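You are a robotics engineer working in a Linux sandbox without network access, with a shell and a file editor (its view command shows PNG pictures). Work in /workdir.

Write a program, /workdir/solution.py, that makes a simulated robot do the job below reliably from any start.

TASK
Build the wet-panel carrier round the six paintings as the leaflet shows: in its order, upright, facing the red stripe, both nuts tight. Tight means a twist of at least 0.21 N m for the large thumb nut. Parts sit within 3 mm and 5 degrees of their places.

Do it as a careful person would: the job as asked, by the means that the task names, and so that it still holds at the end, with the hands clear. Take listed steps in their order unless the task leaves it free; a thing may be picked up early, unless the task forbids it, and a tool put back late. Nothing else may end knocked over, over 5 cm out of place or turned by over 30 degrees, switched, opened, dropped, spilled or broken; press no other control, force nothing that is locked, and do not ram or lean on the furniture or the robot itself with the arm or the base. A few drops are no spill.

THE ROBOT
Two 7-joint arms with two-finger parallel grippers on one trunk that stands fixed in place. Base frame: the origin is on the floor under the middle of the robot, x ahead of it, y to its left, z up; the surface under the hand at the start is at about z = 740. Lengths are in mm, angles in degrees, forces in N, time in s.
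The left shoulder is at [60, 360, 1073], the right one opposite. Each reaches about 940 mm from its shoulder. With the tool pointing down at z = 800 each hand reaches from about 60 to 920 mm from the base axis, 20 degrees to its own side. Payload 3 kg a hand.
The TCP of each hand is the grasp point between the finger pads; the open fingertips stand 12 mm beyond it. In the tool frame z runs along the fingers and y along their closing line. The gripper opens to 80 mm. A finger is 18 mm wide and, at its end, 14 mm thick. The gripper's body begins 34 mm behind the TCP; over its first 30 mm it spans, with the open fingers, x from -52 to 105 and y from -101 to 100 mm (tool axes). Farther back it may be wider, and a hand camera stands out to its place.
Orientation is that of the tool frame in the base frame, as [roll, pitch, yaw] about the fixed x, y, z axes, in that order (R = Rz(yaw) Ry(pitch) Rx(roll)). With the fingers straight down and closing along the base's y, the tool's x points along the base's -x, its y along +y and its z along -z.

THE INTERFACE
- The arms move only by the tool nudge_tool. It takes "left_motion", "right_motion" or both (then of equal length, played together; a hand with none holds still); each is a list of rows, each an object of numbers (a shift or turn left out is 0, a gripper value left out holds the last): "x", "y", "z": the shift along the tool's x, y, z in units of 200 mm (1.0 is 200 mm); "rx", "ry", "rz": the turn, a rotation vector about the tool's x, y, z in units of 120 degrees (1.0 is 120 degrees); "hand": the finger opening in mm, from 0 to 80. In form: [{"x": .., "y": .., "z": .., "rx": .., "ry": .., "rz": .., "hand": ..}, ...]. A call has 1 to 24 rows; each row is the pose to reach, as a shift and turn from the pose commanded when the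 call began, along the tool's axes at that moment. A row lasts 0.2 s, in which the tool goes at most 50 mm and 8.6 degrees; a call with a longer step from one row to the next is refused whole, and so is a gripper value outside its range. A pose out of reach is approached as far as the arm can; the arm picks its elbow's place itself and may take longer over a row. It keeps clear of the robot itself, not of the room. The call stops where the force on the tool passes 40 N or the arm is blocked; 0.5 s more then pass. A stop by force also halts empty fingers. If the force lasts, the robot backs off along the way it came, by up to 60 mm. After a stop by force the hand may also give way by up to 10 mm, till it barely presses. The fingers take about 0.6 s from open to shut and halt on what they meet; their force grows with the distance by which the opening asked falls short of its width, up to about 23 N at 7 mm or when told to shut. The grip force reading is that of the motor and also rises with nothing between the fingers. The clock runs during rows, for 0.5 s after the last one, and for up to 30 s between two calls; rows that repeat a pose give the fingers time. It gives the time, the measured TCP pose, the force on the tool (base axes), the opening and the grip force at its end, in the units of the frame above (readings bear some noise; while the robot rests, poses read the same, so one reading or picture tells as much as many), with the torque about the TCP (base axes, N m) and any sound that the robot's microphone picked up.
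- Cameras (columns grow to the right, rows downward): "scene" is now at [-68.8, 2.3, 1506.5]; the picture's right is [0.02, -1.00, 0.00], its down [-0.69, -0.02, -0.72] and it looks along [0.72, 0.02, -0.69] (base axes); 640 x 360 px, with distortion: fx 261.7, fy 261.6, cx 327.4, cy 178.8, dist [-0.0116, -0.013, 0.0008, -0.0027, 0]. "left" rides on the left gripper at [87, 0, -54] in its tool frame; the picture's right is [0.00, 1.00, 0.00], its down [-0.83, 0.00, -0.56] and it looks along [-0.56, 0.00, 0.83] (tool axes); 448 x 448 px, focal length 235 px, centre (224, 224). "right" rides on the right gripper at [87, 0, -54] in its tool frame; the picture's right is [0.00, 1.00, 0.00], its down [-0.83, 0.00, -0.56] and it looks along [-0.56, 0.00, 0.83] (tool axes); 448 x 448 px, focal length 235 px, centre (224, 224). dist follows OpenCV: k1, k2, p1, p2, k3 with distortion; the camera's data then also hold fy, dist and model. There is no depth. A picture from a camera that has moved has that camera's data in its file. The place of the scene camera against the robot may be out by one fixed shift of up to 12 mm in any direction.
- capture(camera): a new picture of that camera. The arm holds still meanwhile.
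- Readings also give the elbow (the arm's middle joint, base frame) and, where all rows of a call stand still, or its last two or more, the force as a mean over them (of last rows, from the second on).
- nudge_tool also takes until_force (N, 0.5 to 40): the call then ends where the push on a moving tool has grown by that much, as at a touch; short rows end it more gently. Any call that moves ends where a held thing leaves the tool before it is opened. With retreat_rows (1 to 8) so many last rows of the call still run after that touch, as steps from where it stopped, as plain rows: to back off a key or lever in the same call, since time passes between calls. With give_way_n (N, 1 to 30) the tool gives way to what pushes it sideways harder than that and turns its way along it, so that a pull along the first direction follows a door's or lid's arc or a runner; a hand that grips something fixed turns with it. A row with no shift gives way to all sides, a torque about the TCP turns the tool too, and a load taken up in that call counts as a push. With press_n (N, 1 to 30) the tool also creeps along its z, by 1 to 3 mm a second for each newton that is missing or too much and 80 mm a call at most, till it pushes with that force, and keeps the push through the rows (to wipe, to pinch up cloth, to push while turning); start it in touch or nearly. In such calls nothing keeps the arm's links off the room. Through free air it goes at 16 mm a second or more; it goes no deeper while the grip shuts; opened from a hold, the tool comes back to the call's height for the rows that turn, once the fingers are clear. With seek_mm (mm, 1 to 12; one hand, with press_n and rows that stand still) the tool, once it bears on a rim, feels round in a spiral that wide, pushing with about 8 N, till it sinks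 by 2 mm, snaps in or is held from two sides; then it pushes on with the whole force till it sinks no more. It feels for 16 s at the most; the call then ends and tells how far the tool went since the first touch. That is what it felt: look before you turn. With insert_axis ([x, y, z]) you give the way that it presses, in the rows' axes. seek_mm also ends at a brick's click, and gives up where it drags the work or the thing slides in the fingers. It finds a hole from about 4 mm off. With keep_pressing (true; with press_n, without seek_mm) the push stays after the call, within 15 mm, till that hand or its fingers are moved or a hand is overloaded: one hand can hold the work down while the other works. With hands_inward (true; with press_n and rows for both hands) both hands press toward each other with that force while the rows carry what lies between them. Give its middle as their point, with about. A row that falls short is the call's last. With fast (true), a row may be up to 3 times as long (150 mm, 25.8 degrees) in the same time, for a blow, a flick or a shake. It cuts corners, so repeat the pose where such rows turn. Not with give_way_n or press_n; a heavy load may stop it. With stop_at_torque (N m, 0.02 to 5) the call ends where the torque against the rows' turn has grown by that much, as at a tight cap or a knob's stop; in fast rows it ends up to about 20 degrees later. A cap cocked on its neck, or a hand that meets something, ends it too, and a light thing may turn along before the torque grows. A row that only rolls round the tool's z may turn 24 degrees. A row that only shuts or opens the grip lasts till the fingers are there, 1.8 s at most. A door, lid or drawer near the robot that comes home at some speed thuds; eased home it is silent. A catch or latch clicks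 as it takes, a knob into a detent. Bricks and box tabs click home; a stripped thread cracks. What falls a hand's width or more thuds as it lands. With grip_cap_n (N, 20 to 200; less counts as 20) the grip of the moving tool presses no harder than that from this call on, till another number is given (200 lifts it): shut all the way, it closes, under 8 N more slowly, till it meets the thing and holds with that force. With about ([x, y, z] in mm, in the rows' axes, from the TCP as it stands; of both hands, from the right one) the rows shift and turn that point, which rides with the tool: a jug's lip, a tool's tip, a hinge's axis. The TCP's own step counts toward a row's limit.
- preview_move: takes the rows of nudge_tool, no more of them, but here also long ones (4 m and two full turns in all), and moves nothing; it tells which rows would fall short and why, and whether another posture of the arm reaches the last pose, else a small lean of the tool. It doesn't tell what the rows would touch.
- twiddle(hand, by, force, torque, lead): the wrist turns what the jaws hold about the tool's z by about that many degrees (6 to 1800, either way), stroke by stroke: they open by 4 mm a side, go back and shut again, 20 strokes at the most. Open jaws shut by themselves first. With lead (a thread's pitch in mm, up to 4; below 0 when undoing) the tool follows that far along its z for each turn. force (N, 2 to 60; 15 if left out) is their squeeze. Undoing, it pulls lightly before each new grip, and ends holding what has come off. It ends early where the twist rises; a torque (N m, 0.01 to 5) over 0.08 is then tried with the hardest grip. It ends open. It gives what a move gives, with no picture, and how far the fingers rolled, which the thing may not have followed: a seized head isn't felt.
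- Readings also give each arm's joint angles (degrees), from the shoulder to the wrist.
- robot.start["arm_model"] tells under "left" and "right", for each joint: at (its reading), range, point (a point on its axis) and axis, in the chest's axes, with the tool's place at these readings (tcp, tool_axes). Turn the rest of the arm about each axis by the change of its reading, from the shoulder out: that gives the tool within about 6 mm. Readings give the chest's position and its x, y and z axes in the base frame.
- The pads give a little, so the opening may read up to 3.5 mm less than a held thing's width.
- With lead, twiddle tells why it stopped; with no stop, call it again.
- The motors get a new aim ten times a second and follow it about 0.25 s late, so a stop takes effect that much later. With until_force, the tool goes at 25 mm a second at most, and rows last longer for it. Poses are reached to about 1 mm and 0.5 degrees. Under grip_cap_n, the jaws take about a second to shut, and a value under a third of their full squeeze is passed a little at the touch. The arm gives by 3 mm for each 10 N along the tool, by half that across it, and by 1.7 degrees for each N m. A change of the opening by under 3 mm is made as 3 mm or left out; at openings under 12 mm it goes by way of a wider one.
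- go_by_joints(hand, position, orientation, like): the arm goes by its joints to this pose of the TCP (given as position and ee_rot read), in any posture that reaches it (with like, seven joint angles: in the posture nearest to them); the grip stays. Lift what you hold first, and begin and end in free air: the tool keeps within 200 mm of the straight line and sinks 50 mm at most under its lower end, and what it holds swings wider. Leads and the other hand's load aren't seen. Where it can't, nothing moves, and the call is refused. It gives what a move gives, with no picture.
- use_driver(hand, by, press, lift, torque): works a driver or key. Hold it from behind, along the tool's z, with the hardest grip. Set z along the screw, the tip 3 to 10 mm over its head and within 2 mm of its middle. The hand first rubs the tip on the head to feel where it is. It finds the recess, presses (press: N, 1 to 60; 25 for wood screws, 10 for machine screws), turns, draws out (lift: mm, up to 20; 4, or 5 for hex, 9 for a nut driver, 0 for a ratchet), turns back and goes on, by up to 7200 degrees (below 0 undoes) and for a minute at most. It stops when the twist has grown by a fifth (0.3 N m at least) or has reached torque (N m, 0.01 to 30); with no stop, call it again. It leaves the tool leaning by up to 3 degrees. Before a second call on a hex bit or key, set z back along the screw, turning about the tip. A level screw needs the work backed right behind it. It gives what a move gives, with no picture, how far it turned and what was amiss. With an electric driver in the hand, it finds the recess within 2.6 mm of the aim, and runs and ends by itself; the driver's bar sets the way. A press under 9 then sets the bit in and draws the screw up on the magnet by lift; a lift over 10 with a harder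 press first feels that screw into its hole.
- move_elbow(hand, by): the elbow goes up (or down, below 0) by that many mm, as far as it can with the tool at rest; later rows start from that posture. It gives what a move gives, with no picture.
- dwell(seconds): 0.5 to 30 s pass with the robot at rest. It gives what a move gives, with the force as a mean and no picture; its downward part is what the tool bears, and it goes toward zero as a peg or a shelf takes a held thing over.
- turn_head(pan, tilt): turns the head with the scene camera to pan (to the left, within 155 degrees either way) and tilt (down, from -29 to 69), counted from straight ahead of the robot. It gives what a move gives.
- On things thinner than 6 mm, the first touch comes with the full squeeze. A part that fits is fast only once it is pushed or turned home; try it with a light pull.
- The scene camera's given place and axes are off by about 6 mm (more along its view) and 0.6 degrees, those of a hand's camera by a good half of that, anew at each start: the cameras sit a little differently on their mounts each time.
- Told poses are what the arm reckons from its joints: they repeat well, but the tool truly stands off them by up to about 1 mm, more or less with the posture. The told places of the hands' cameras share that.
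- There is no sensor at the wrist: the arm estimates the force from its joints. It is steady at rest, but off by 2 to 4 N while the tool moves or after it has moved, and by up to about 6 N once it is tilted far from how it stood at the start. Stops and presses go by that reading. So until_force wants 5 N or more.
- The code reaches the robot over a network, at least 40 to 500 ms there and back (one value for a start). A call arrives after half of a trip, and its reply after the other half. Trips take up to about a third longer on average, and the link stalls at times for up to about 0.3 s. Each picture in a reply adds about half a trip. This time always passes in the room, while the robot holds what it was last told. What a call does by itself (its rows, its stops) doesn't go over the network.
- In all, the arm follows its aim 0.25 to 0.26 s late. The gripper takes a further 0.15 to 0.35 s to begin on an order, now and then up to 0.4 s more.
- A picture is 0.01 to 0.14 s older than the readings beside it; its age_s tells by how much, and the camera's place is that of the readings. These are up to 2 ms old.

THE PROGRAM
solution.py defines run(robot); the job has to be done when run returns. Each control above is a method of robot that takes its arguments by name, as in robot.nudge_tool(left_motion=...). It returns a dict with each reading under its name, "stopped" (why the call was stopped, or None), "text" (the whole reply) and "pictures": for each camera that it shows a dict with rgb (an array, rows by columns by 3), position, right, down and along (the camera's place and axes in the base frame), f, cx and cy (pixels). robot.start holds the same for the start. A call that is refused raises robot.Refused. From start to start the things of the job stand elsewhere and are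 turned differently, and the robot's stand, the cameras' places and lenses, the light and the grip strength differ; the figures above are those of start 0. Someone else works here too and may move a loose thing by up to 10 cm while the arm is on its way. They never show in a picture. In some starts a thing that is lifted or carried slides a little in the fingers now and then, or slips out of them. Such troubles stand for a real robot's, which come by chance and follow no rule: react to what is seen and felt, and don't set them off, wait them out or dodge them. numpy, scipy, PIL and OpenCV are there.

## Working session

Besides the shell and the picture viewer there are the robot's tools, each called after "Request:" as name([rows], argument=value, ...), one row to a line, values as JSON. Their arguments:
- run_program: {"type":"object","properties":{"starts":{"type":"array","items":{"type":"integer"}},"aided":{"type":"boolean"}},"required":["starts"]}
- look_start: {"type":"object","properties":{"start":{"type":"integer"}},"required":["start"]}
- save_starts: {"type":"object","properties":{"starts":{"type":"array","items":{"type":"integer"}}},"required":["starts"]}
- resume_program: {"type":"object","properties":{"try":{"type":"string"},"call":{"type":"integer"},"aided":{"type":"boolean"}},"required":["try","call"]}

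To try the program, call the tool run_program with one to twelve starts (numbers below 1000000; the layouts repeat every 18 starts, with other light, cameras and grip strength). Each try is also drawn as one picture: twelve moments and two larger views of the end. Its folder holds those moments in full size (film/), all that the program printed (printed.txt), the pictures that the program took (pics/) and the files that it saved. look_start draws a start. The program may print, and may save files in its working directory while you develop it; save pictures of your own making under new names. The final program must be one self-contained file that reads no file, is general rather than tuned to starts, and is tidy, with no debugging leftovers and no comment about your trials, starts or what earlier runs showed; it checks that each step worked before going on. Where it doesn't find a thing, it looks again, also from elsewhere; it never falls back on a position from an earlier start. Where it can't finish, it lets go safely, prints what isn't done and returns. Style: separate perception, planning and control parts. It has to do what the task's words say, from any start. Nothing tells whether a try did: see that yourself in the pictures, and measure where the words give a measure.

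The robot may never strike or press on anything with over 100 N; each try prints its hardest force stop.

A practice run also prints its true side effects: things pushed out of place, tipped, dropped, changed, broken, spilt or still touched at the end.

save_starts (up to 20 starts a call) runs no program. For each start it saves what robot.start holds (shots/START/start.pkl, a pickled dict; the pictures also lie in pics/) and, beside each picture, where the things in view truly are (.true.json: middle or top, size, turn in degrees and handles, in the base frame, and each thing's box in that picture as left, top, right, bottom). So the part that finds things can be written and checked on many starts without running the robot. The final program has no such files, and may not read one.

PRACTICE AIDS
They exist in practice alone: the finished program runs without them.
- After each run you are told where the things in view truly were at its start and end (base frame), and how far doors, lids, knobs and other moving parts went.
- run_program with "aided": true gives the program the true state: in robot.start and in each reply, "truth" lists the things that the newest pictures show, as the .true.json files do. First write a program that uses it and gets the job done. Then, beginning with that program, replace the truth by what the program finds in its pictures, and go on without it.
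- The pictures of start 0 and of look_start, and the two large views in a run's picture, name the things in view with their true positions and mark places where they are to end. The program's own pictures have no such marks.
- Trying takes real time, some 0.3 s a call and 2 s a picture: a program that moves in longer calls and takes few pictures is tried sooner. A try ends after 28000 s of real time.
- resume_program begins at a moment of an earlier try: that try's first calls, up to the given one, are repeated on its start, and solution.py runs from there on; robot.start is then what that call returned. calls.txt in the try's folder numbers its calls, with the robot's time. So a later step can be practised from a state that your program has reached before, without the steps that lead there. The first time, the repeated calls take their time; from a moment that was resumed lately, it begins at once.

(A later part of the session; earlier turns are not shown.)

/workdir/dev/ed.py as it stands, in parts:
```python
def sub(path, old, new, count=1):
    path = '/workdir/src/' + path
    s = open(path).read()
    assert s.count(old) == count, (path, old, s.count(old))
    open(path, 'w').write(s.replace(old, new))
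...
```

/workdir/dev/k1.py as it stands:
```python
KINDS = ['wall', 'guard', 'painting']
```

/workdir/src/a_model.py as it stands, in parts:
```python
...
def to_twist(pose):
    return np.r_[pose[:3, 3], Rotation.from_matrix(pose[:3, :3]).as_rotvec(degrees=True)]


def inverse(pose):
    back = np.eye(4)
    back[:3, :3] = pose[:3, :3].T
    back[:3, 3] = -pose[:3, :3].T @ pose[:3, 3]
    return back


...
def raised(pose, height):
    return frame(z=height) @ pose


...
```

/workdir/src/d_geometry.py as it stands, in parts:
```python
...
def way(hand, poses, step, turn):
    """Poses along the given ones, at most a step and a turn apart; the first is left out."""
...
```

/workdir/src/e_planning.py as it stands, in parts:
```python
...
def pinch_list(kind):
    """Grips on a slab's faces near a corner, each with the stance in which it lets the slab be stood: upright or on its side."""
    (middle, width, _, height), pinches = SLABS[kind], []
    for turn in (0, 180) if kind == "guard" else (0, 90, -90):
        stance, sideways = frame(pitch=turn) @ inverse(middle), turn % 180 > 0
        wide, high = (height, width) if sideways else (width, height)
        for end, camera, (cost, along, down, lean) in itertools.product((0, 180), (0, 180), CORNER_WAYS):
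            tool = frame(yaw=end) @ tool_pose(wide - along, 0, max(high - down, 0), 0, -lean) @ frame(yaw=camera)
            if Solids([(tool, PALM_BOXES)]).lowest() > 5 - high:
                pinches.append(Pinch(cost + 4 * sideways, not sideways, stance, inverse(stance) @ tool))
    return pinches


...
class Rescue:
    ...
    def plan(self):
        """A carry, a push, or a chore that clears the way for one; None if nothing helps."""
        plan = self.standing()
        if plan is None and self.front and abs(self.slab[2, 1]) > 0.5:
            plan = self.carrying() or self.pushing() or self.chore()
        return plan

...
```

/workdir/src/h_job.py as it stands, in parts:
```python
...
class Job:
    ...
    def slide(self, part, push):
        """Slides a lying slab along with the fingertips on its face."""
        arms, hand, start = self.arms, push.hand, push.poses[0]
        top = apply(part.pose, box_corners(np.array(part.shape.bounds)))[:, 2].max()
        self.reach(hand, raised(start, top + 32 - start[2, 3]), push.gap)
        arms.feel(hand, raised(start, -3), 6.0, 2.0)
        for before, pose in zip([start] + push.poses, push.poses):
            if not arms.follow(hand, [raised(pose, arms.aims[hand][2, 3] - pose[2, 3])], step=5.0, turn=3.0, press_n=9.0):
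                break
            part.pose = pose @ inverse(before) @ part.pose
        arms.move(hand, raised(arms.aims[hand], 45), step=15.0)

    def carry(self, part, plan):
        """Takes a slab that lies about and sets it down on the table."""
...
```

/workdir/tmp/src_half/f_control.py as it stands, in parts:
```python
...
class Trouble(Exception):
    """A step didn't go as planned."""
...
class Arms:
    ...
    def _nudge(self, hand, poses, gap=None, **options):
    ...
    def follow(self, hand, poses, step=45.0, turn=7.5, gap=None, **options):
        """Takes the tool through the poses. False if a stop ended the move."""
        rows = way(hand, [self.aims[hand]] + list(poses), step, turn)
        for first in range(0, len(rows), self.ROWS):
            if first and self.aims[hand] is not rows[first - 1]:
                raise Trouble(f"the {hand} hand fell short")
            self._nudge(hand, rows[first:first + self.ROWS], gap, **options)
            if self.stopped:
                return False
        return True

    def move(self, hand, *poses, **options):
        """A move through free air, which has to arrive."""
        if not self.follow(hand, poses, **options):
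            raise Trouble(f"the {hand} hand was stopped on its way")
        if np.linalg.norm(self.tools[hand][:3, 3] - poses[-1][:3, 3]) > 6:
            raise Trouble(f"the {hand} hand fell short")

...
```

```bash
cd /workdir; grep -n "call 391" -A28 runs/055_start151/log.txt | tail -26 | cut -c1-260; echo; grep -n "call 389" -A28 runs/055_start154/log.txt | tail -26 | cut -c1-260; echo; grep -n "left hand fell short" -B8 runs/055_start152/log.txt | cut -c1-260
```

```text
424-  #394 nudge r 3  [811.1, -182.7, 796.9] [179.9, -20.0, 0.0] F [0.1, 0.1, 0.0] M [0.04, -0.23, -0.01] gap 39.5 q [  13   54    0   85  -12   23 -157] t 671.1 
425-  #395 nudge r 10 {'until_force': 6.0} [810.1, -182.7, 778.9] [179.9, -19.9, 0.0] F [-1.0, -0.8, -0.6] M [-0.06, -0.31, 0.09] gap 39.5 q [  13   56    0   84  -12   22 -156] t 674.0 stopped in row 10 (right hand): the force on the tool changed by as much a
426-      stopped in row 10 (right hand): the force on the tool changed by as much as was asked; the commanded pose now lies on the row's line, as far along as the tool got
427-  #396 nudge r 1 {'press_n': 9.0} [811.8, -182.6, 778.8] [180.0, -20.1, 0.0] F [-3.1, -0.8, 4.4] M [-0.12, -0.25, 0.05] gap 39.5 q [  13   56    0   83  -12   22 -156] t 674.9 
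428-  #397 nudge r 4 {'press_n': 9.0} [811.7, -197.5, 778.7] [-180.0, -20.3, 0.6] F [-1.6, 1.6, 8.1] M [0.04, 0.02, -0.14] gap 39.1 q [  12   55    1   84  -12   21 -158] t 676.5 
429-  #398 nudge r 4 {'press_n': 9.0} [811.6, -213.2, 778.7] [-180.0, -20.3, 0.2] F [2.0, 1.5, 7.9] M [-0.07, -0.12, -0.13] gap 39.1 q [  10   55    1   86  -12   20 -159] t 678.0 
430-  #399 nudge r 3 {'press_n': 9.0} [810.7, -225.4, 778.6] [-180.0, -19.8, 0.3] F [1.2, 3.7, 8.2] M [-0.09, -0.18, -0.07] gap 39.1 q [   8   54    2   86  -12   20 -160] t 679.3 
431-  #400 nudge r 4 {'press_n': 9.0} [810.4, -245.0, 778.6] [-179.9, -19.8, 0.1] F [1.5, 2.8, 10.1] M [-0.08, -0.06, -0.2] gap 39.1 q [   6   54    2   88  -13   19 -162] t 680.9 
432-  #401 nudge r 3 {'press_n': 9.0} [811.0, -259.8, 778.4] [-179.7, -20.3, 0.0] F [0.6, 0.5, 9.9] M [0.07, -0.26, -0.22] gap 39.1 q [   5   54    3   88  -13   18 -163] t 682.2 
433-  #402 nudge r 3 {'press_n': 9.0} [810.7, -270.5, 778.3] [-179.5, -19.9, 0.0] F [2.1, 2.6, 9.2] M [0.35, -0.32, -0.08] gap 40.1 q [   3   53    4   89  -13   18 -164] t 683.5 
434-  #403 nudge r 4 {'press_n': 9.0} [809.9, -288.9, 777.0] [179.7, -19.8, 0.5] F [1.1, 1.1, 5.9] M [0.39, -0.14, -0.11] gap 39.9 q [   2   53    4   89  -13   18 -165] t 685.0 
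435-  #404 nudge r 3 {'press_n': 9.0} [811.2, -305.6, 774.6] [179.6, -19.8, 0.5] F [1.7, -0.3, 7.4] M [-0.02, -0.09, -0.21] gap 39.3 q [   0   53    4   89  -14   18 -166] t 686.4 
436-  #405 nudge r 3 {'press_n': 9.0} [810.9, -314.6, 773.4] [-179.8, -20.1, 0.5] F [-0.5, 2.2, 6.9] M [0.31, -0.14, -0.11] gap 40.1 q [  -2   54    5   90  -14   17 -168] t 687.7 
437-  #406 nudge r 4 {'press_n': 9.0} [810.9, -335.8, 763.7] [179.7, -19.7, 0.1] F [0.2, 0.1, -1.0] M [-0.1, -0.27, -0.04] gap 39.5 q [  -3   55    5   89  -14   17 -168] t 689.2 
438-  #407 nudge r 3 {'press_n': 9.0} [815.2, -346.5, 758.7] [-180.0, -20.4, 0.0] F [-1.2, 3.6, 8.4] M [0.16, -0.27, -0.15] gap 39.5 q [  -5   56    6   88  -14   16 -170] t 690.5 
439-  #408 nudge r 4 {'press_n': 9.0} [812.8, -363.5, 758.6] [180.0, -20.2, 0.3] F [2.1, 1.3, 7.8] M [0.1, -0.32, -0.15] gap 39.5 q [  -7   56    7   88  -14   16 -171] t 692.1 
440-  #409 nudge r 3 {'press_n': 9.0} [811.0, -379.9, 758.5] [180.0, -20.2, 0.3] F [0.8, -1.0, 10.4] M [-0.06, -0.12, -0.07] gap 39.5 q [  -9   56    7   89  -14   16 -173] t 693.5 
441-  #410 nudge r 4  [808.9, -379.8, 795.9] [179.9, -19.4, 0.3] F [-0.8, 0.6, -0.9] M [-0.15, -0.3, 0.0] gap 39.5 q [ -10   51    9   91  -15   20 -173] t 695.0 
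442-N !!!! trouble the right hand fell short ['recover', 'slide', 'move']
443-  #411 nudge l 1  [329.9, 619.8, 1100.0] [179.9, 0.1, 179.8] F [-1.5, 1.9, 0.4] M [-0.39, -0.18, -0.1] gap 79.4 q [-42 -32  -2 146  -1  66 -43] t 695.9 
444-  #412 nudge r 1  [809.1, -379.4, 796.1] [179.9, -19.4, 0.3] F [-0.7, 0.7, -0.7] M [-0.15, -0.31, 0.0] gap 49.6 q [ -10   51    9   91  -15   20 -173] t 697.2 
445-  #413 nudge r 2  [809.3, -379.4, 876.6] [179.9, -19.4, 0.3] F [0.0, 0.7, -0.6] M [-0.03, -0.14, -0.08] gap 49.6 q [ -12   42   12   94  -14   26 -173] t 698.6 
446-  #414 go_by r 0 {'like': array([-44., -32.,   0., 146.,   0.,  66., -44.])} [329.9, -620.0, 1100.0] [179.9, -0.1, 179.9] F [0.8, -0.7, -0.2] M [0.06, -0.13, -0.12] gap 49.6 q [-43 -32  -1 146   0  67 -43] t 702.5 
447-  #415 nudge r 1  [330.1, -620.1, 1099.9] [179.9, -0.1, -180.0] F [0.7, -0.7, -0.2] M [0.05, -0.15, -0.12] gap 49.6 q [-43 -32  -1 146   0  67 -44] t 703.4 
448-  #416 go_by l 0 {'like': array([-15., -12.,   0., 129.,  -4.,  78., -13.])} [470.2, 479.3, 1079.4] [180.0, -15.2, -179.9] F [0.3, 1.2, 1.1] M [-0.25, -0.04, 0.02] gap 79.4 q [-15 -12   0 129  -4  78 -13] t 705.3 
449-  #417 nudge l 1  [470.0, 480.3, 1080.1] [-179.9, -15.1, -179.9] F [0.1, 0.4, 0.6] M [-0.16, -0.1, -0.04] gap 79.4 q [-15 -12   0 129  -4  78 -13] t 706.2 

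417-  #392 nudge r 22 {'until_force': 6.0} [711.1, -74.6, 827.1] [-179.9, 0.1, -168.5] F [-1.1, -0.9, 0.1] M [-0.08, -0.12, 0.07] gap 40.0 q [24 46 -1 87  1 47 12] t 672.0 
418-  #393 nudge r 19 {'until_force': 6.0} [711.4, -74.8, 789.7] [-179.9, 0.1, -168.5] F [0.8, -0.4, 1.8] M [-0.2, -0.29, 0.08] gap 40.0 q [24 50 -1 86  1 44 12] t 676.7 
419-  #394 nudge r 1 {'press_n': 9.0} [710.3, -75.1, 786.3] [-179.9, 0.0, -168.5] F [-0.7, -0.9, 0.1] M [-0.18, -0.28, -0.03] gap 40.0 q [24 50 -1 86  1 44 12] t 677.6 
420-  #395 nudge r 3 {'press_n': 9.0} [714.2, -88.6, 775.6] [180.0, 0.1, -168.6] F [0.2, -1.0, 1.4] M [-0.25, -0.18, -0.02] gap 40.0 q [23 51 -1 86  1 43 11] t 678.9 
421-  #396 nudge r 4 {'press_n': 9.0} [717.7, -102.6, 774.7] [-179.7, -0.6, -168.8] F [0.5, 3.0, 9.2] M [-0.65, 0.44, -0.28] gap 40.0 q [22 51 -1 86  1 44 10] t 680.5 
422-  #397 nudge r 4 {'press_n': 9.0} [718.9, -118.3, 778.2] [179.8, -0.8, -168.7] F [-2.0, 3.0, 13.1] M [-0.62, 0.75, -0.28] gap 40.0 q [21 50 -1 87  1 44  8] t 682.0 
423-  #398 nudge r 4 {'press_n': 9.0} [723.0, -135.0, 777.1] [-180.0, 0.3, -168.1] F [-2.6, 2.5, 8.9] M [-0.65, 0.28, -0.2] gap 40.0 q [20 50 -1 89  1 41  6] t 683.5 
424-  #399 nudge r 3 {'press_n': 9.0} [725.9, -148.2, 775.7] [-179.9, 0.2, -168.4] F [-1.3, 1.7, 7.9] M [-0.6, 0.26, -0.05] gap 40.0 q [18 50 -1 89  1 41  6] t 684.8 
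425-  #400 nudge r 3 {'press_n': 9.0} [728.7, -163.3, 775.8] [179.6, -0.2, -168.6] F [-1.0, -0.1, 8.8] M [-0.33, 0.33, 0.15] gap 40.0 q [17 50 -1 89  1 42  4] t 686.1 
426-  #401 nudge r 3 {'press_n': 9.0} [731.9, -177.7, 775.0] [179.8, 0.4, -168.6] F [-0.9, 1.6, 7.2] M [-0.2, 0.21, 0.0] gap 40.2 q [16 49 -1 90  1 41  3] t 687.5 
427-  #402 nudge r 3 {'press_n': 9.0} [733.9, -192.9, 771.2] [-179.8, 0.0, -168.6] F [-1.4, 0.3, 4.3] M [-0.28, -0.04, 0.05] gap 40.0 q [15 49 -1 90  1 41  2] t 688.8 
428-  #403 nudge r 3 {'press_n': 9.0} [738.1, -206.5, 766.7] [-179.8, 0.5, -168.5] F [-0.7, -1.1, 0.9] M [-0.21, -0.21, -0.15] gap 40.0 q [14 50 -1 90  1 40  1] t 690.1 
429-  #404 nudge r 4 {'press_n': 9.0} [723.4, -209.6, 756.9] [180.0, -0.1, -168.3] F [-0.5, -2.2, 0.6] M [0.16, -0.15, -0.01] gap 40.0 q [14 49 -1 93  1 38  0] t 691.6 
430-  #405 nudge r 4 {'press_n': 9.0} [725.8, -221.1, 752.3] [180.0, 0.2, -168.7] F [-3.5, 3.8, 8.6] M [0.13, 0.06, -0.06] gap 40.8 q [13 50 -1 93  1 37  0] t 693.1 
431-  #406 nudge r 4 {'press_n': 9.0} [729.3, -238.7, 752.4] [-179.9, 0.2, -168.7] F [-4.0, 3.4, 9.2] M [0.34, 0.03, -0.07] gap 40.8 q [11 50 -1 93  1 37 -2] t 694.6 
432-  #407 nudge r 4 {'press_n': 9.0} [732.5, -254.3, 752.4] [180.0, 0.0, -168.5] F [-3.9, 6.1, 10.1] M [-0.18, -0.04, -0.07] gap 38.8 q [10 50 -1 93  1 37 -4] t 696.1 
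433-  #408 nudge r 4  [731.8, -258.2, 791.9] [-180.0, -0.3, -168.6] F [-1.7, -1.5, -0.8] M [0.04, -0.3, -0.1] gap 40.0 q [10 45 -1 95  1 40 -4] t 697.6 
434-N !!!! trouble the right hand fell short ['recover', 'slide', 'move']
435-  #409 nudge l 1  [329.6, 619.7, 1100.1] [179.8, 0.2, 179.8] F [-0.5, -1.4, 1.7] M [0.05, 0.14, -0.08] gap 79.6 q [-42 -32  -2 146  -1  66 -43] t 698.6 
436-  #410 nudge r 1  [731.9, -258.1, 791.7] [-180.0, -0.3, -168.1] F [-1.6, -1.5, -0.7] M [0.03, -0.3, -0.13] gap 50.0 q [10 45 -1 95  1 40 -4] t 699.9 
437-  #411 nudge r 5 {'until_force': 20.0} [731.3, -258.4, 832.0] [-180.0, -0.3, -168.1] F [-2.0, 0.0, -1.0] M [-0.13, -0.44, -0.15] gap 50.0 q [10 40 -1 96  1 44 -4] t 702.2 
438-  #412 nudge r 1  [731.4, -258.3, 872.5] [-180.0, -0.2, -168.1] F [-0.9, -0.8, 0.5] M [-0.2, -0.29, -0.02] gap 50.0 q [10 36 -1 96  1 48 -4] t 703.4 
439-  #413 go_by r 0 {'like': array([-44., -32.,   0., 146.,  -0.,  66., -44.])} [329.9, -619.7, 1100.0] [-179.8, 0.2, -180.0] F [-1.4, -0.9, 0.0] M [0.02, -0.36, 0.04] gap 50.0 q [-42 -32  -2 146  -1  66 -43] t 706.2 
440-  #414 nudge r 1  [330.0, -619.7, 1100.0] [-179.8, 0.1, -179.9] F [-1.3, -1.0, -0.1] M [0.04, -0.35, 0.04] gap 50.0 q [-42 -32  -2 146  -1  66 -43] t 707.1 
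441-  #415 go_by l 0 {'like': array([-15., -12.,   0., 129.,  -4.,  78., -13.])} [470.3, 480.1, 1080.2] [-180.0, -15.2, 180.0] F [-1.1, 0.6, 1.6] M [-0.18, 0.04, -0.16] gap 79.6 q [-14 -12   0 129  -4  78 -13] t 709.0 
442-  #416 nudge l 1  [470.1, 480.2, 1080.3] [-179.9, -15.1, 180.0] F [-1.1, 0.6, 1.6] M [-0.17, 0.02, -0.14] gap 79.6 q [-14 -12   0 129  -4  78 -13] t 709.9 

317-  #285 nudge l 9  [674.8, 115.3, 915.3] [179.7, -19.7, 3.6] F [1.0, -0.8, -0.5] M [-0.01, 0.2, -0.02] gap 12.1 q [  20   24    2  115  -22   24 -136] t 422.2 
318-  #287 capture left shot 52
319-N seat guard [(0.94, [0.5, 0.0]), (0.84, [18.9, -0.9]), (0.83, [20.9, -3.0])]
320-N confirm guard 0.6 T d[-0.1  1.   0. ] yaw -0.1 tilt 0
321-N == choice purple painting right 3.4 (0, 0) call 287
322-=== dump c287 at call 287
323-  #288 REFUSED go_by_joints it found no way there; nothing moved
324-  #289 nudge l 22  [361.6, 579.5, 1085.0] [179.5, 1.7, 165.3] F [0.4, -2.0, 0.6] M [0.13, 0.15, 0.16] gap 12.1 q [-21 -34 -14 149  -8  63 -44] t 428.6 
325:N !!!! trouble the left hand fell short ['assemble', 'take', 'close_on', 'reach', 'park', 'travel', 'travel', 'move', 'follow']
```

```bash
cd /workdir; cat src/d_geometry.py
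```

```text
# =====================================================================================
# Planning: reach and clearance
# =====================================================================================

SIDE = {"left": 1.0, "right": -1.0}
DOWN = np.diag([-1.0, 1.0, -1.0, 1.0])


def tool_pose(x, y, z, yaw=0.0, lean=0.0):
    """A tool that points down. At yaw 0 its camera looks along x; a lean lowers the camera's side."""
    return frame(x, y, z, yaw, -lean) @ DOWN


PARK = {hand: tool_pose(330, 620 * SIDE[hand], 1100) for hand in HANDS}
TRUNK = [(-200, -200, 0), (150, 200, 1000)]


def shoulder(hand):
    return np.array([60.0, 360.0 * SIDE[hand], 1073.0])


def swing_and_yaw(hand, pose):
    """The tool's lean as a rotation vector, and its yaw counted the way round that the wrist allows."""
    axis = np.cross(-Z, pose[:3, 2])
    swing = unit(axis + 1e-12) * np.degrees(np.arctan2(np.linalg.norm(axis), -pose[2, 2]))
    yaw = yaw_of(from_twist(np.r_[0, 0, 0, -swing]) @ pose @ DOWN)
    away = pose[:3, 3] - shoulder(hand)
    middle = np.degrees(np.arctan2(away[1], away[0])) - 45 * SIDE[hand]
    return swing, middle + wrap(yaw - middle)


def forearm(hand, pose):
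    """The wrist's middle and the way from it to the flange, with the elbow up."""
    along = pose[:3, 2]
    flange = pose[:3, 3] - 207 * along
    heading = unit((flange - shoulder(hand)) * [1, 1, 0]) - 0.45 * Z
    outward = unit(heading - (heading @ along) * along)
    return flange - 88 * outward, outward, unit(heading)


def reach_left(hand, pose):
    """How much is to spare at the nearest of the arm's limits, in mm; a degree of a joint counts as 3.

    A stretched arm rolls its tool farther than the wrist alone can, by swinging its elbow aside.
    """
    wrist, outward, heading = forearm(hand, pose)
    along = pose[:3, 2]
    stretch = np.linalg.norm(wrist - shoulder(hand))
    roll = np.degrees(np.arctan2(-pose[:3, 1] @ outward, -pose[:3, 0] @ outward))
    bend = np.degrees(np.arccos(heading @ along))
    beyond = abs(wrap(roll + 45 * SIDE[hand])) - 160
    rolling = min(max(stretch - 470, 0) / 6, 24) - beyond
    return min(719 - stretch - 1.5 * max(beyond, 0), stretch - 230, 3 * rolling, 3 * (bend - 12))


def blend(hand, start, end, share):
    """A pose on the straight way between two poses of a tool."""
    (swing0, yaw0), (swing1, yaw1) = swing_and_yaw(hand, start), swing_and_yaw(hand, end)
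    if np.linalg.norm(to_twist(inverse(start) @ end)[3:]) < 25:
        yaw1 = yaw0 + wrap(yaw1 - yaw0)
    place = start[:3, 3] + share * (end[:3, 3] - start[:3, 3])
    return from_twist(np.r_[place, swing0 + share * (swing1 - swing0)]) @ frame(yaw=yaw0 + share * (yaw1 - yaw0)) @ DOWN


def way(hand, poses, step, turn):
    """Poses along the given ones, at most a step and a turn apart; the first is left out."""
    result = []
    for start, end in zip(poses, poses[1:]):
        sample = np.abs(to_twist(inverse(start) @ blend(hand, start, end, 0.01))) * 100
        count = int(np.ceil(max(np.linalg.norm(sample[:3]) / step, np.linalg.norm(sample[3:]) / turn, 1e-3)))
        result += [blend(hand, start, end, (k + 1) / count) for k in range(count)]
    return result


class Linkage:
    """The joints of one arm."""

    def __init__(self, model, chest):
        self.at, self.limits = np.array(model["at"]), np.array(model["range"])
        self.points, self.axes = apply(chest, model["point"]), unit(np.array(model["axis"]) @ chest[:3, :3].T)
        tool = np.eye(4)
        tool[:3, :3], tool[:3, 3] = Rotation.from_matrix(np.transpose(model["tool_axes"])).as_matrix(), model["tcp"]
        self.tool = chest @ tool

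    def forward(self, angles):
        """The tool's pose at these joint angles, and its shift and turn for a degree of each joint."""
        turns = Rotation.from_rotvec(self.axes * (angles - self.at)[:, None], degrees=True).as_matrix()
        chain, points, axes = np.eye(4), [], []
        for turn, point, axis in zip(turns, self.points, self.axes):
            points.append(apply(chain, point))
            axes.append(chain[:3, :3] @ axis)
            chain = chain @ np.r_[np.c_[turn, point - turn @ point], [[0, 0, 0, 1]]]
        pose = chain @ self.tool
        return pose, np.c_[np.radians(np.cross(axes, pose[:3, 3] - np.array(points))), axes].T

    def easy_posture(self, hand, pose):
        """The joint angles for a pose, with the elbow as nearly above the line from shoulder to wrist as the roll allows."""
        angles = np.array([0.0, 10, 0, 115, 0, 55, 0])
        for goal in way(hand, [self.forward(angles)[0], pose], 150.0, 25.0) + [pose] * 4:
            self._approach(angles, goal, fixed=2)
        excess = angles[6] - np.clip(angles[6], self.limits[6, 0] + 1, self.limits[6, 1] - 1)
        for share in [1 / 8] * 8 + [0] * 3 if excess else []:
            angles[6] -= share * excess
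            self._approach(angles, pose, fixed=6)
        return np.clip(angles, *self.limits.T)

    def leeway(self, hand, pose):
        """How many degrees the joints keep from their limits, and the wrist from being straight, at any pose."""
        angles = self.easy_posture(hand, pose)
        if np.linalg.norm(to_twist(inverse(self.forward(angles)[0]) @ pose)) > 1:
            return -np.inf
        return min((angles - self.limits[:, 0]).min(), (self.limits[:, 1] - angles).min(), angles[5] - 10, angles[3] - 20)

    def _approach(self, angles, goal, fixed):
        now, rates = self.forward(angles)
        miss = np.r_[goal[:3, 3] - now[:3, 3], to_twist(goal @ inverse(now))[3:]]
        rates[:, fixed] = 0
        angles += np.linalg.solve(rates.T @ rates + 0.001 * np.eye(7), rates.T @ miss)


class Solids:
    """Boxes placed in the room."""

    def __init__(self, placed):
        placed = list(placed) or [(frame(z=-1000), np.zeros((1, 2, 3)))]
        self.middle = np.concatenate([apply(pose, boxes.mean(1)) for pose, boxes in placed])
        self.half = np.concatenate([(boxes[:, 1] - boxes[:, 0]) / 2 for _, boxes in placed])
        self.axes = np.concatenate([np.tile(pose[:3, :3].T, (len(boxes), 1, 1)) for pose, boxes in placed])

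    @classmethod
    def of_parts(cls, parts, tools=None):
        return cls((part.world(tools), part.shape.hull) for part in parts)

    def lowest(self):
        return (self.middle[:, 2] - (np.abs(self.axes[:, :, 2]) * self.half).sum(1)).min()

    def gap_to(self, other):
        return self.gaps_to(other).min()

    def gaps_to(self, other, enough=60.0):
        """The gap to each box of other solids, never taken too large and no larger than enough; below 0 they overlap."""
        offset, gaps = other.middle[None] - self.middle[:, None], np.full(len(other.middle), enough)
        radii = np.linalg.norm(self.half, axis=1)[:, None] + np.linalg.norm(other.half, axis=1)
        i, j = np.nonzero(np.linalg.norm(offset, axis=2) < radii + enough)
        if not len(i):
            return gaps
        mine, theirs = self.axes[i], other.axes[j]
        crossed = np.cross(mine[:, :, None], theirs[:, None]).reshape(-1, 9, 3)
        size = np.linalg.norm(crossed, axis=2, keepdims=True)
        tests = np.concatenate([mine, theirs, crossed / np.maximum(size, 1e-3)], axis=1)
        spans = [(np.abs(tests @ axes.transpose(0, 2, 1)) * half[:, None]).sum(2)
                 for axes, half in ((mine, self.half[i]), (theirs, other.half[j]))]
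        apart = np.abs((tests * offset[i, j][:, None]).sum(2)) - spans[0] - spans[1]
        apart[:, 6:][size[..., 0] < 1e-3] = -1e3
        np.minimum.at(gaps, j, apart.max(1))
        return gaps


def arm_boxes(hand, pose):
    """The wrist and the forearm, roughly."""
    wrist = forearm(hand, pose)[0]
    line = wrist - shoulder(hand)
    length = np.clip(np.linalg.norm(line), 200, 718)
    ahead = (length ** 2 + 327 ** 2 - 393 ** 2) / (2 * length)
    rise = np.arctan2(line[2], np.hypot(*line[:2])) - np.arctan2(np.sqrt(327 ** 2 - ahead ** 2), length - ahead)
    link = frame(*wrist, np.degrees(np.arctan2(line[1], line[0])), -np.degrees(rise))
    return [(pose, np.array([[(-50, -50, -290), (50, 50, -215)]], float)),
            (link, np.array([[(-393, -70, -55), (55, 70, 55)]], float))]


def other(hand):
    return HANDS[1 - HANDS.index(hand)]


class Room:
    """What one hand, and what it holds, has to keep clear of."""

    def __init__(self, hand, parts, tools, gaps, front=None):
        """The table is taken to be endless, unless the x of its front edge is given."""
        self.hand, self.gap = hand, gaps[hand]
        self.load = [part for part in parts if part.holder == hand]
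        self.things = Solids.of_parts([part for part in parts if part.holder is None])
        self.table = front and Solids([(frame(), np.array([[(front, -2000, 0), (2000, 2000, TABLE)], TRUNK]))])
        second, pose = other(hand), tools[other(hand)]
        self.neighbour = Solids([(pose, finger_boxes(gaps[second])), (pose, PALM_BOXES)] + arm_boxes(second, pose)
                                + [(part.world(tools), part.shape.hull) for part in parts if part.holder == second])

    def spare(self, pose, gap=None, loaded=True):
        """The room left at a pose from the things, from the other arm less a margin, and from the well-known table."""
        placed = [(pose, finger_boxes(self.gap if gap is None else gap)), (pose, PALM_BOXES)]
        placed += [(part.world({self.hand: pose}), part.shape.hull) for part in self.load if loaded]
        solids = Solids(placed + arm_boxes(self.hand, pose))
        height = solids.lowest() - TABLE
        table = min(10 * height, height + 10)
        if self.table and table < 60:
            table = max(table, solids.gap_to(self.table))
        return min(solids.gap_to(self.things), solids.gap_to(self.neighbour) - 10, table)

    def clear(self, poses, wanted):
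        return all(self.spare(pose) >= wanted for pose in poses)

    def routes(self, start, goal, linkage, angles):
        """Ways to a goal over the top of things, the lowest first: a rise, a swing and a descent.

        Each is given as the two poses aloft and the joint angles to swing to, or None for a straight swing.
        """
        near = min(self.spare(start) - 2, self.spare(goal) - 2, 15.0)
        for margin, by_joints in ((35.0, True), (25.0, False), (12.0, True), (5.0, False)):
            for height in np.arange(min(start[2, 3], goal[2, 3]), 1200, 40):
                first, last = self._aloft(start, height), self._aloft(goal, height)
                posture = linkage.easy_posture(self.hand, last) if by_joints else None
                if by_joints:
                    shares = np.linspace(0, 1, int(np.abs(posture - angles).max() / 4) + 3)
                    leaving = angles + linkage.easy_posture(self.hand, first) - linkage.easy_posture(self.hand, start)
                    swing = [linkage.forward(leaving + share * (posture - leaving))[0] for share in shares]
                else:
                    swing = way(self.hand, [first, last], 25.0, 10.0)
                ends = way(self.hand, [start, first], 15.0, 10.0) + way(self.hand, [goal, last], 15.0, 10.0)
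                if self.clear(swing, margin) and self.clear(ends, min(near, margin)):
                    yield first, last, posture
                    break

    def _aloft(self, pose, height):
        """The pose raised to a height and, if need be, drawn in toward the shoulder."""
        pose = raised(pose, max(height - pose[2, 3], 0))
        line = forearm(self.hand, pose)[0] - shoulder(self.hand)
        return frame(*(-unit(line * [1, 1, 0]) * 1.2 * max(np.linalg.norm(line) - 712, 0))) @ pose


def look_pose(target, distance, heading, elevation):
    """The tool pose from which its camera looks at a point, with that heading and from that angle above."""
    pose = tool_pose(0, 0, 0, heading, 55.8 - elevation)
    eye = pose @ CAMERA_MOUNT
    pose[:3, 3] = np.asarray(target) - distance * eye[:3, 2] - eye[:3, 3]
    return pose


def viewpoints(room, target, heading):
    """Tool poses from which the hand can look at a point with about that heading, the best first."""
    choices = itertools.product((0, -18, 18, -36, 36), enumerate((240, 290, 340)), enumerate((52, 65, 40, 78)))
    for off, (_, distance), (_, elevation) in sorted(choices, key=lambda c: abs(c[0]) / 20 + c[1][0] + c[2][0]):
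        pose = look_pose(target, distance, heading + off, elevation)
        if reach_left(room.hand, pose) > 15 and pose[0, 3] > 280 and room.spare(pose, 80) > 45:
            yield pose
```

```bash
cd /workdir/dev; cat ed.py; cat t84.py; python - <<'E'
from ed import *
sub('h_job.py', """        arms.move(hand, raised(arms.aims[hand], 45), step=15.0)

    def carry""", """        arms.follow(hand, [raised(arms.aims[hand], 50)], step=15.0)

    def carry""")
sub('f_control.py', """        for first in range(0, len(rows), self.ROWS):
            if first and self.aims[hand] is not rows[first - 1]:
                raise Trouble(f"the {hand} hand fell short")
            self._nudge(hand, rows[first:first + self.ROWS], gap, **options)
            if self.stopped:
                return False
        return True
""", """        while rows:
            batch, rows = rows[:self.ROWS], rows[self.ROWS:]
            self._nudge(hand, batch, gap, **options)
            if self.stopped:
                return False
            if rows and self.aims[hand] is not batch[-1]:
                if np.linalg.norm(to_twist(inverse(self.aims[hand]) @ batch[-1]) * [1, 1, 1, 3, 3, 3]) > 20:
                    raise Trouble(f"the {hand} hand fell short")
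                rows[:1] = way(hand, [self.aims[hand], rows[0]], step, turn)
        return True
""")
sub('e_planning.py', """    for turn in (0, 180) if kind == "guard" else (0, 90, -90):""", """    for turn in {"guard": (0, 180), "painting": (0,), "wall": (0, 90, -90)}[kind]:""")
sub('e_planning.py', """abs(self.slab[2, 1]) > 0.5:""", """abs(self.slab[2, 1]) > 0.9:""")
E
sed -i 's/rng = np.random.default_rng(.*/rng = np.random.default_rng(int(np.asarray(robot.start["pictures"]["scene"]["rgb"], int).sum()))/' k1.py; echo "KINDS = ['guard', 'guard', 'wall']" > e61.py; cd ..; dev/mk.sh dev/y.py dev/nofasten.py dev/e61.py dev/k1.py
```

```text
def sub(path, old, new, count=1):
    path = '/workdir/src/' + path
    s = open(path).read()
    assert s.count(old) == count, (path, old, s.count(old))
    open(path, 'w').write(s.replace(old, new))
def between(path, start, end, new):
    path = '/workdir/src/' + path
    s = open(path).read(); a = s.index(start); b = s.index(end, a) if end else len(s)
    open(path, 'w').write(s[:a] + new + s[b:])
from t83 import *
def fallen(i,mode,rng):
    area,S=pickle.load(open('../tmp/states%d.pkl'%i,'rb'))
    for _ in range(3000):
        d,k,hand=S[rng.integers(len(S))]; sc=unpack(d); p=sc[k]; W=p.world(); holder=p.parent; mid,w,t,h=SLABS[p.kind]
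        oth=Solids.of_parts([q for q in sc if q is not p])
        if mode in SLABS:
            if p.kind!=mode: continue
            if p.kind=='guard':
                left,places=next(open_steps(sc)); W=perch(sc,area,next_choice(sc,left,places))
            P=on_table(p,W@mid@frame(rng.normal()*25,rng.choice([-1,1])*(h+abs(rng.normal())*35),0,rng.normal()*20,0,rng.choice([-90,90]))@inverse(mid)); xy=apply(P,(0,0,h))
            if Solids([(P,p.shape.hull)]).gap_to(oth)<1 or xy[0]<FRONT[i]+10: continue
        elif mode=='floor':
            if sum(q.parent is floor_of(sc) for q in sc)>1: continue
            P=floor_of(sc).pose@frame(*rng.normal(size=2)*30,FLOOR_TOP+t+.2,rng.uniform(0,360),0,rng.choice([-90,90]))@inverse(mid)
            if Solids([(P,p.shape.hull)]).gap_to(oth)<0: continue
        else:
            if p.kind=='wall': continue
            s=rng.choice([-1,1]); foot=holder.pose@frame(rng.normal()*3,p.pose[1,3]+rng.choice([-1,1])*rng.uniform(3,7),20.2,rng.normal()*1.5)
            if mode=='stand': P=foot
            else:
                for ang in range(2,120):
                    P=foot@frame(z=2*np.sin(np.radians(ang)),roll=s*ang); so=Solids([(P,p.shape.hull)])
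                    if so.gap_to(Solids.of_parts([q for q in sc if q is not p and q is not holder]))<.5 or so.lowest()<TABLE+1: break
                    if ang==90 and abs(apply(inverse(holder.pose)@P,(0,0,h))[1])<95: break
                    if ang==90: foot=P@frame(y=0); P=None; break
                if P is None:
                    e=np.sign(apply(inverse(holder.pose)@foot,(0,0,h))[1]); piv=holder.pose@frame(0,95*e,20)
                    for ang in range(1,60):
                        P=piv@frame(roll=-e*ang)@inverse(piv)@foot
                        if Solids([(P,p.shape.hull)]).lowest()<TABLE+.7: break
                if Solids([(P,p.shape.hull)]).gap_to(oth)<-2: continue
        p.parent,p.pose=None,P
        return sc,p,area
if __name__=='__main__':
  for i in map(int,sys.argv[2:]):
    for rep in range(1):
      mode=sys.argv[1]; sc,p,area=fallen(i,mode,np.random.default_rng(i*10+rep)); ims=[]; t=tilt_of(p.pose); t0=time.time()
      out=play(sc,p,area,FRONT[i],ims)
      print('OK ' if out[-1]=='ok' else 'BAD',i,rep,p.kind,'t%.0f'%t,' '.join(o.split()[0][:2] for o in out),'%.0fs'%(time.time()-t0),flush=True)
      Image.fromarray(ims[0]).save('../tmp/r_%s_%d_%d.png'%(mode,i,rep))
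```

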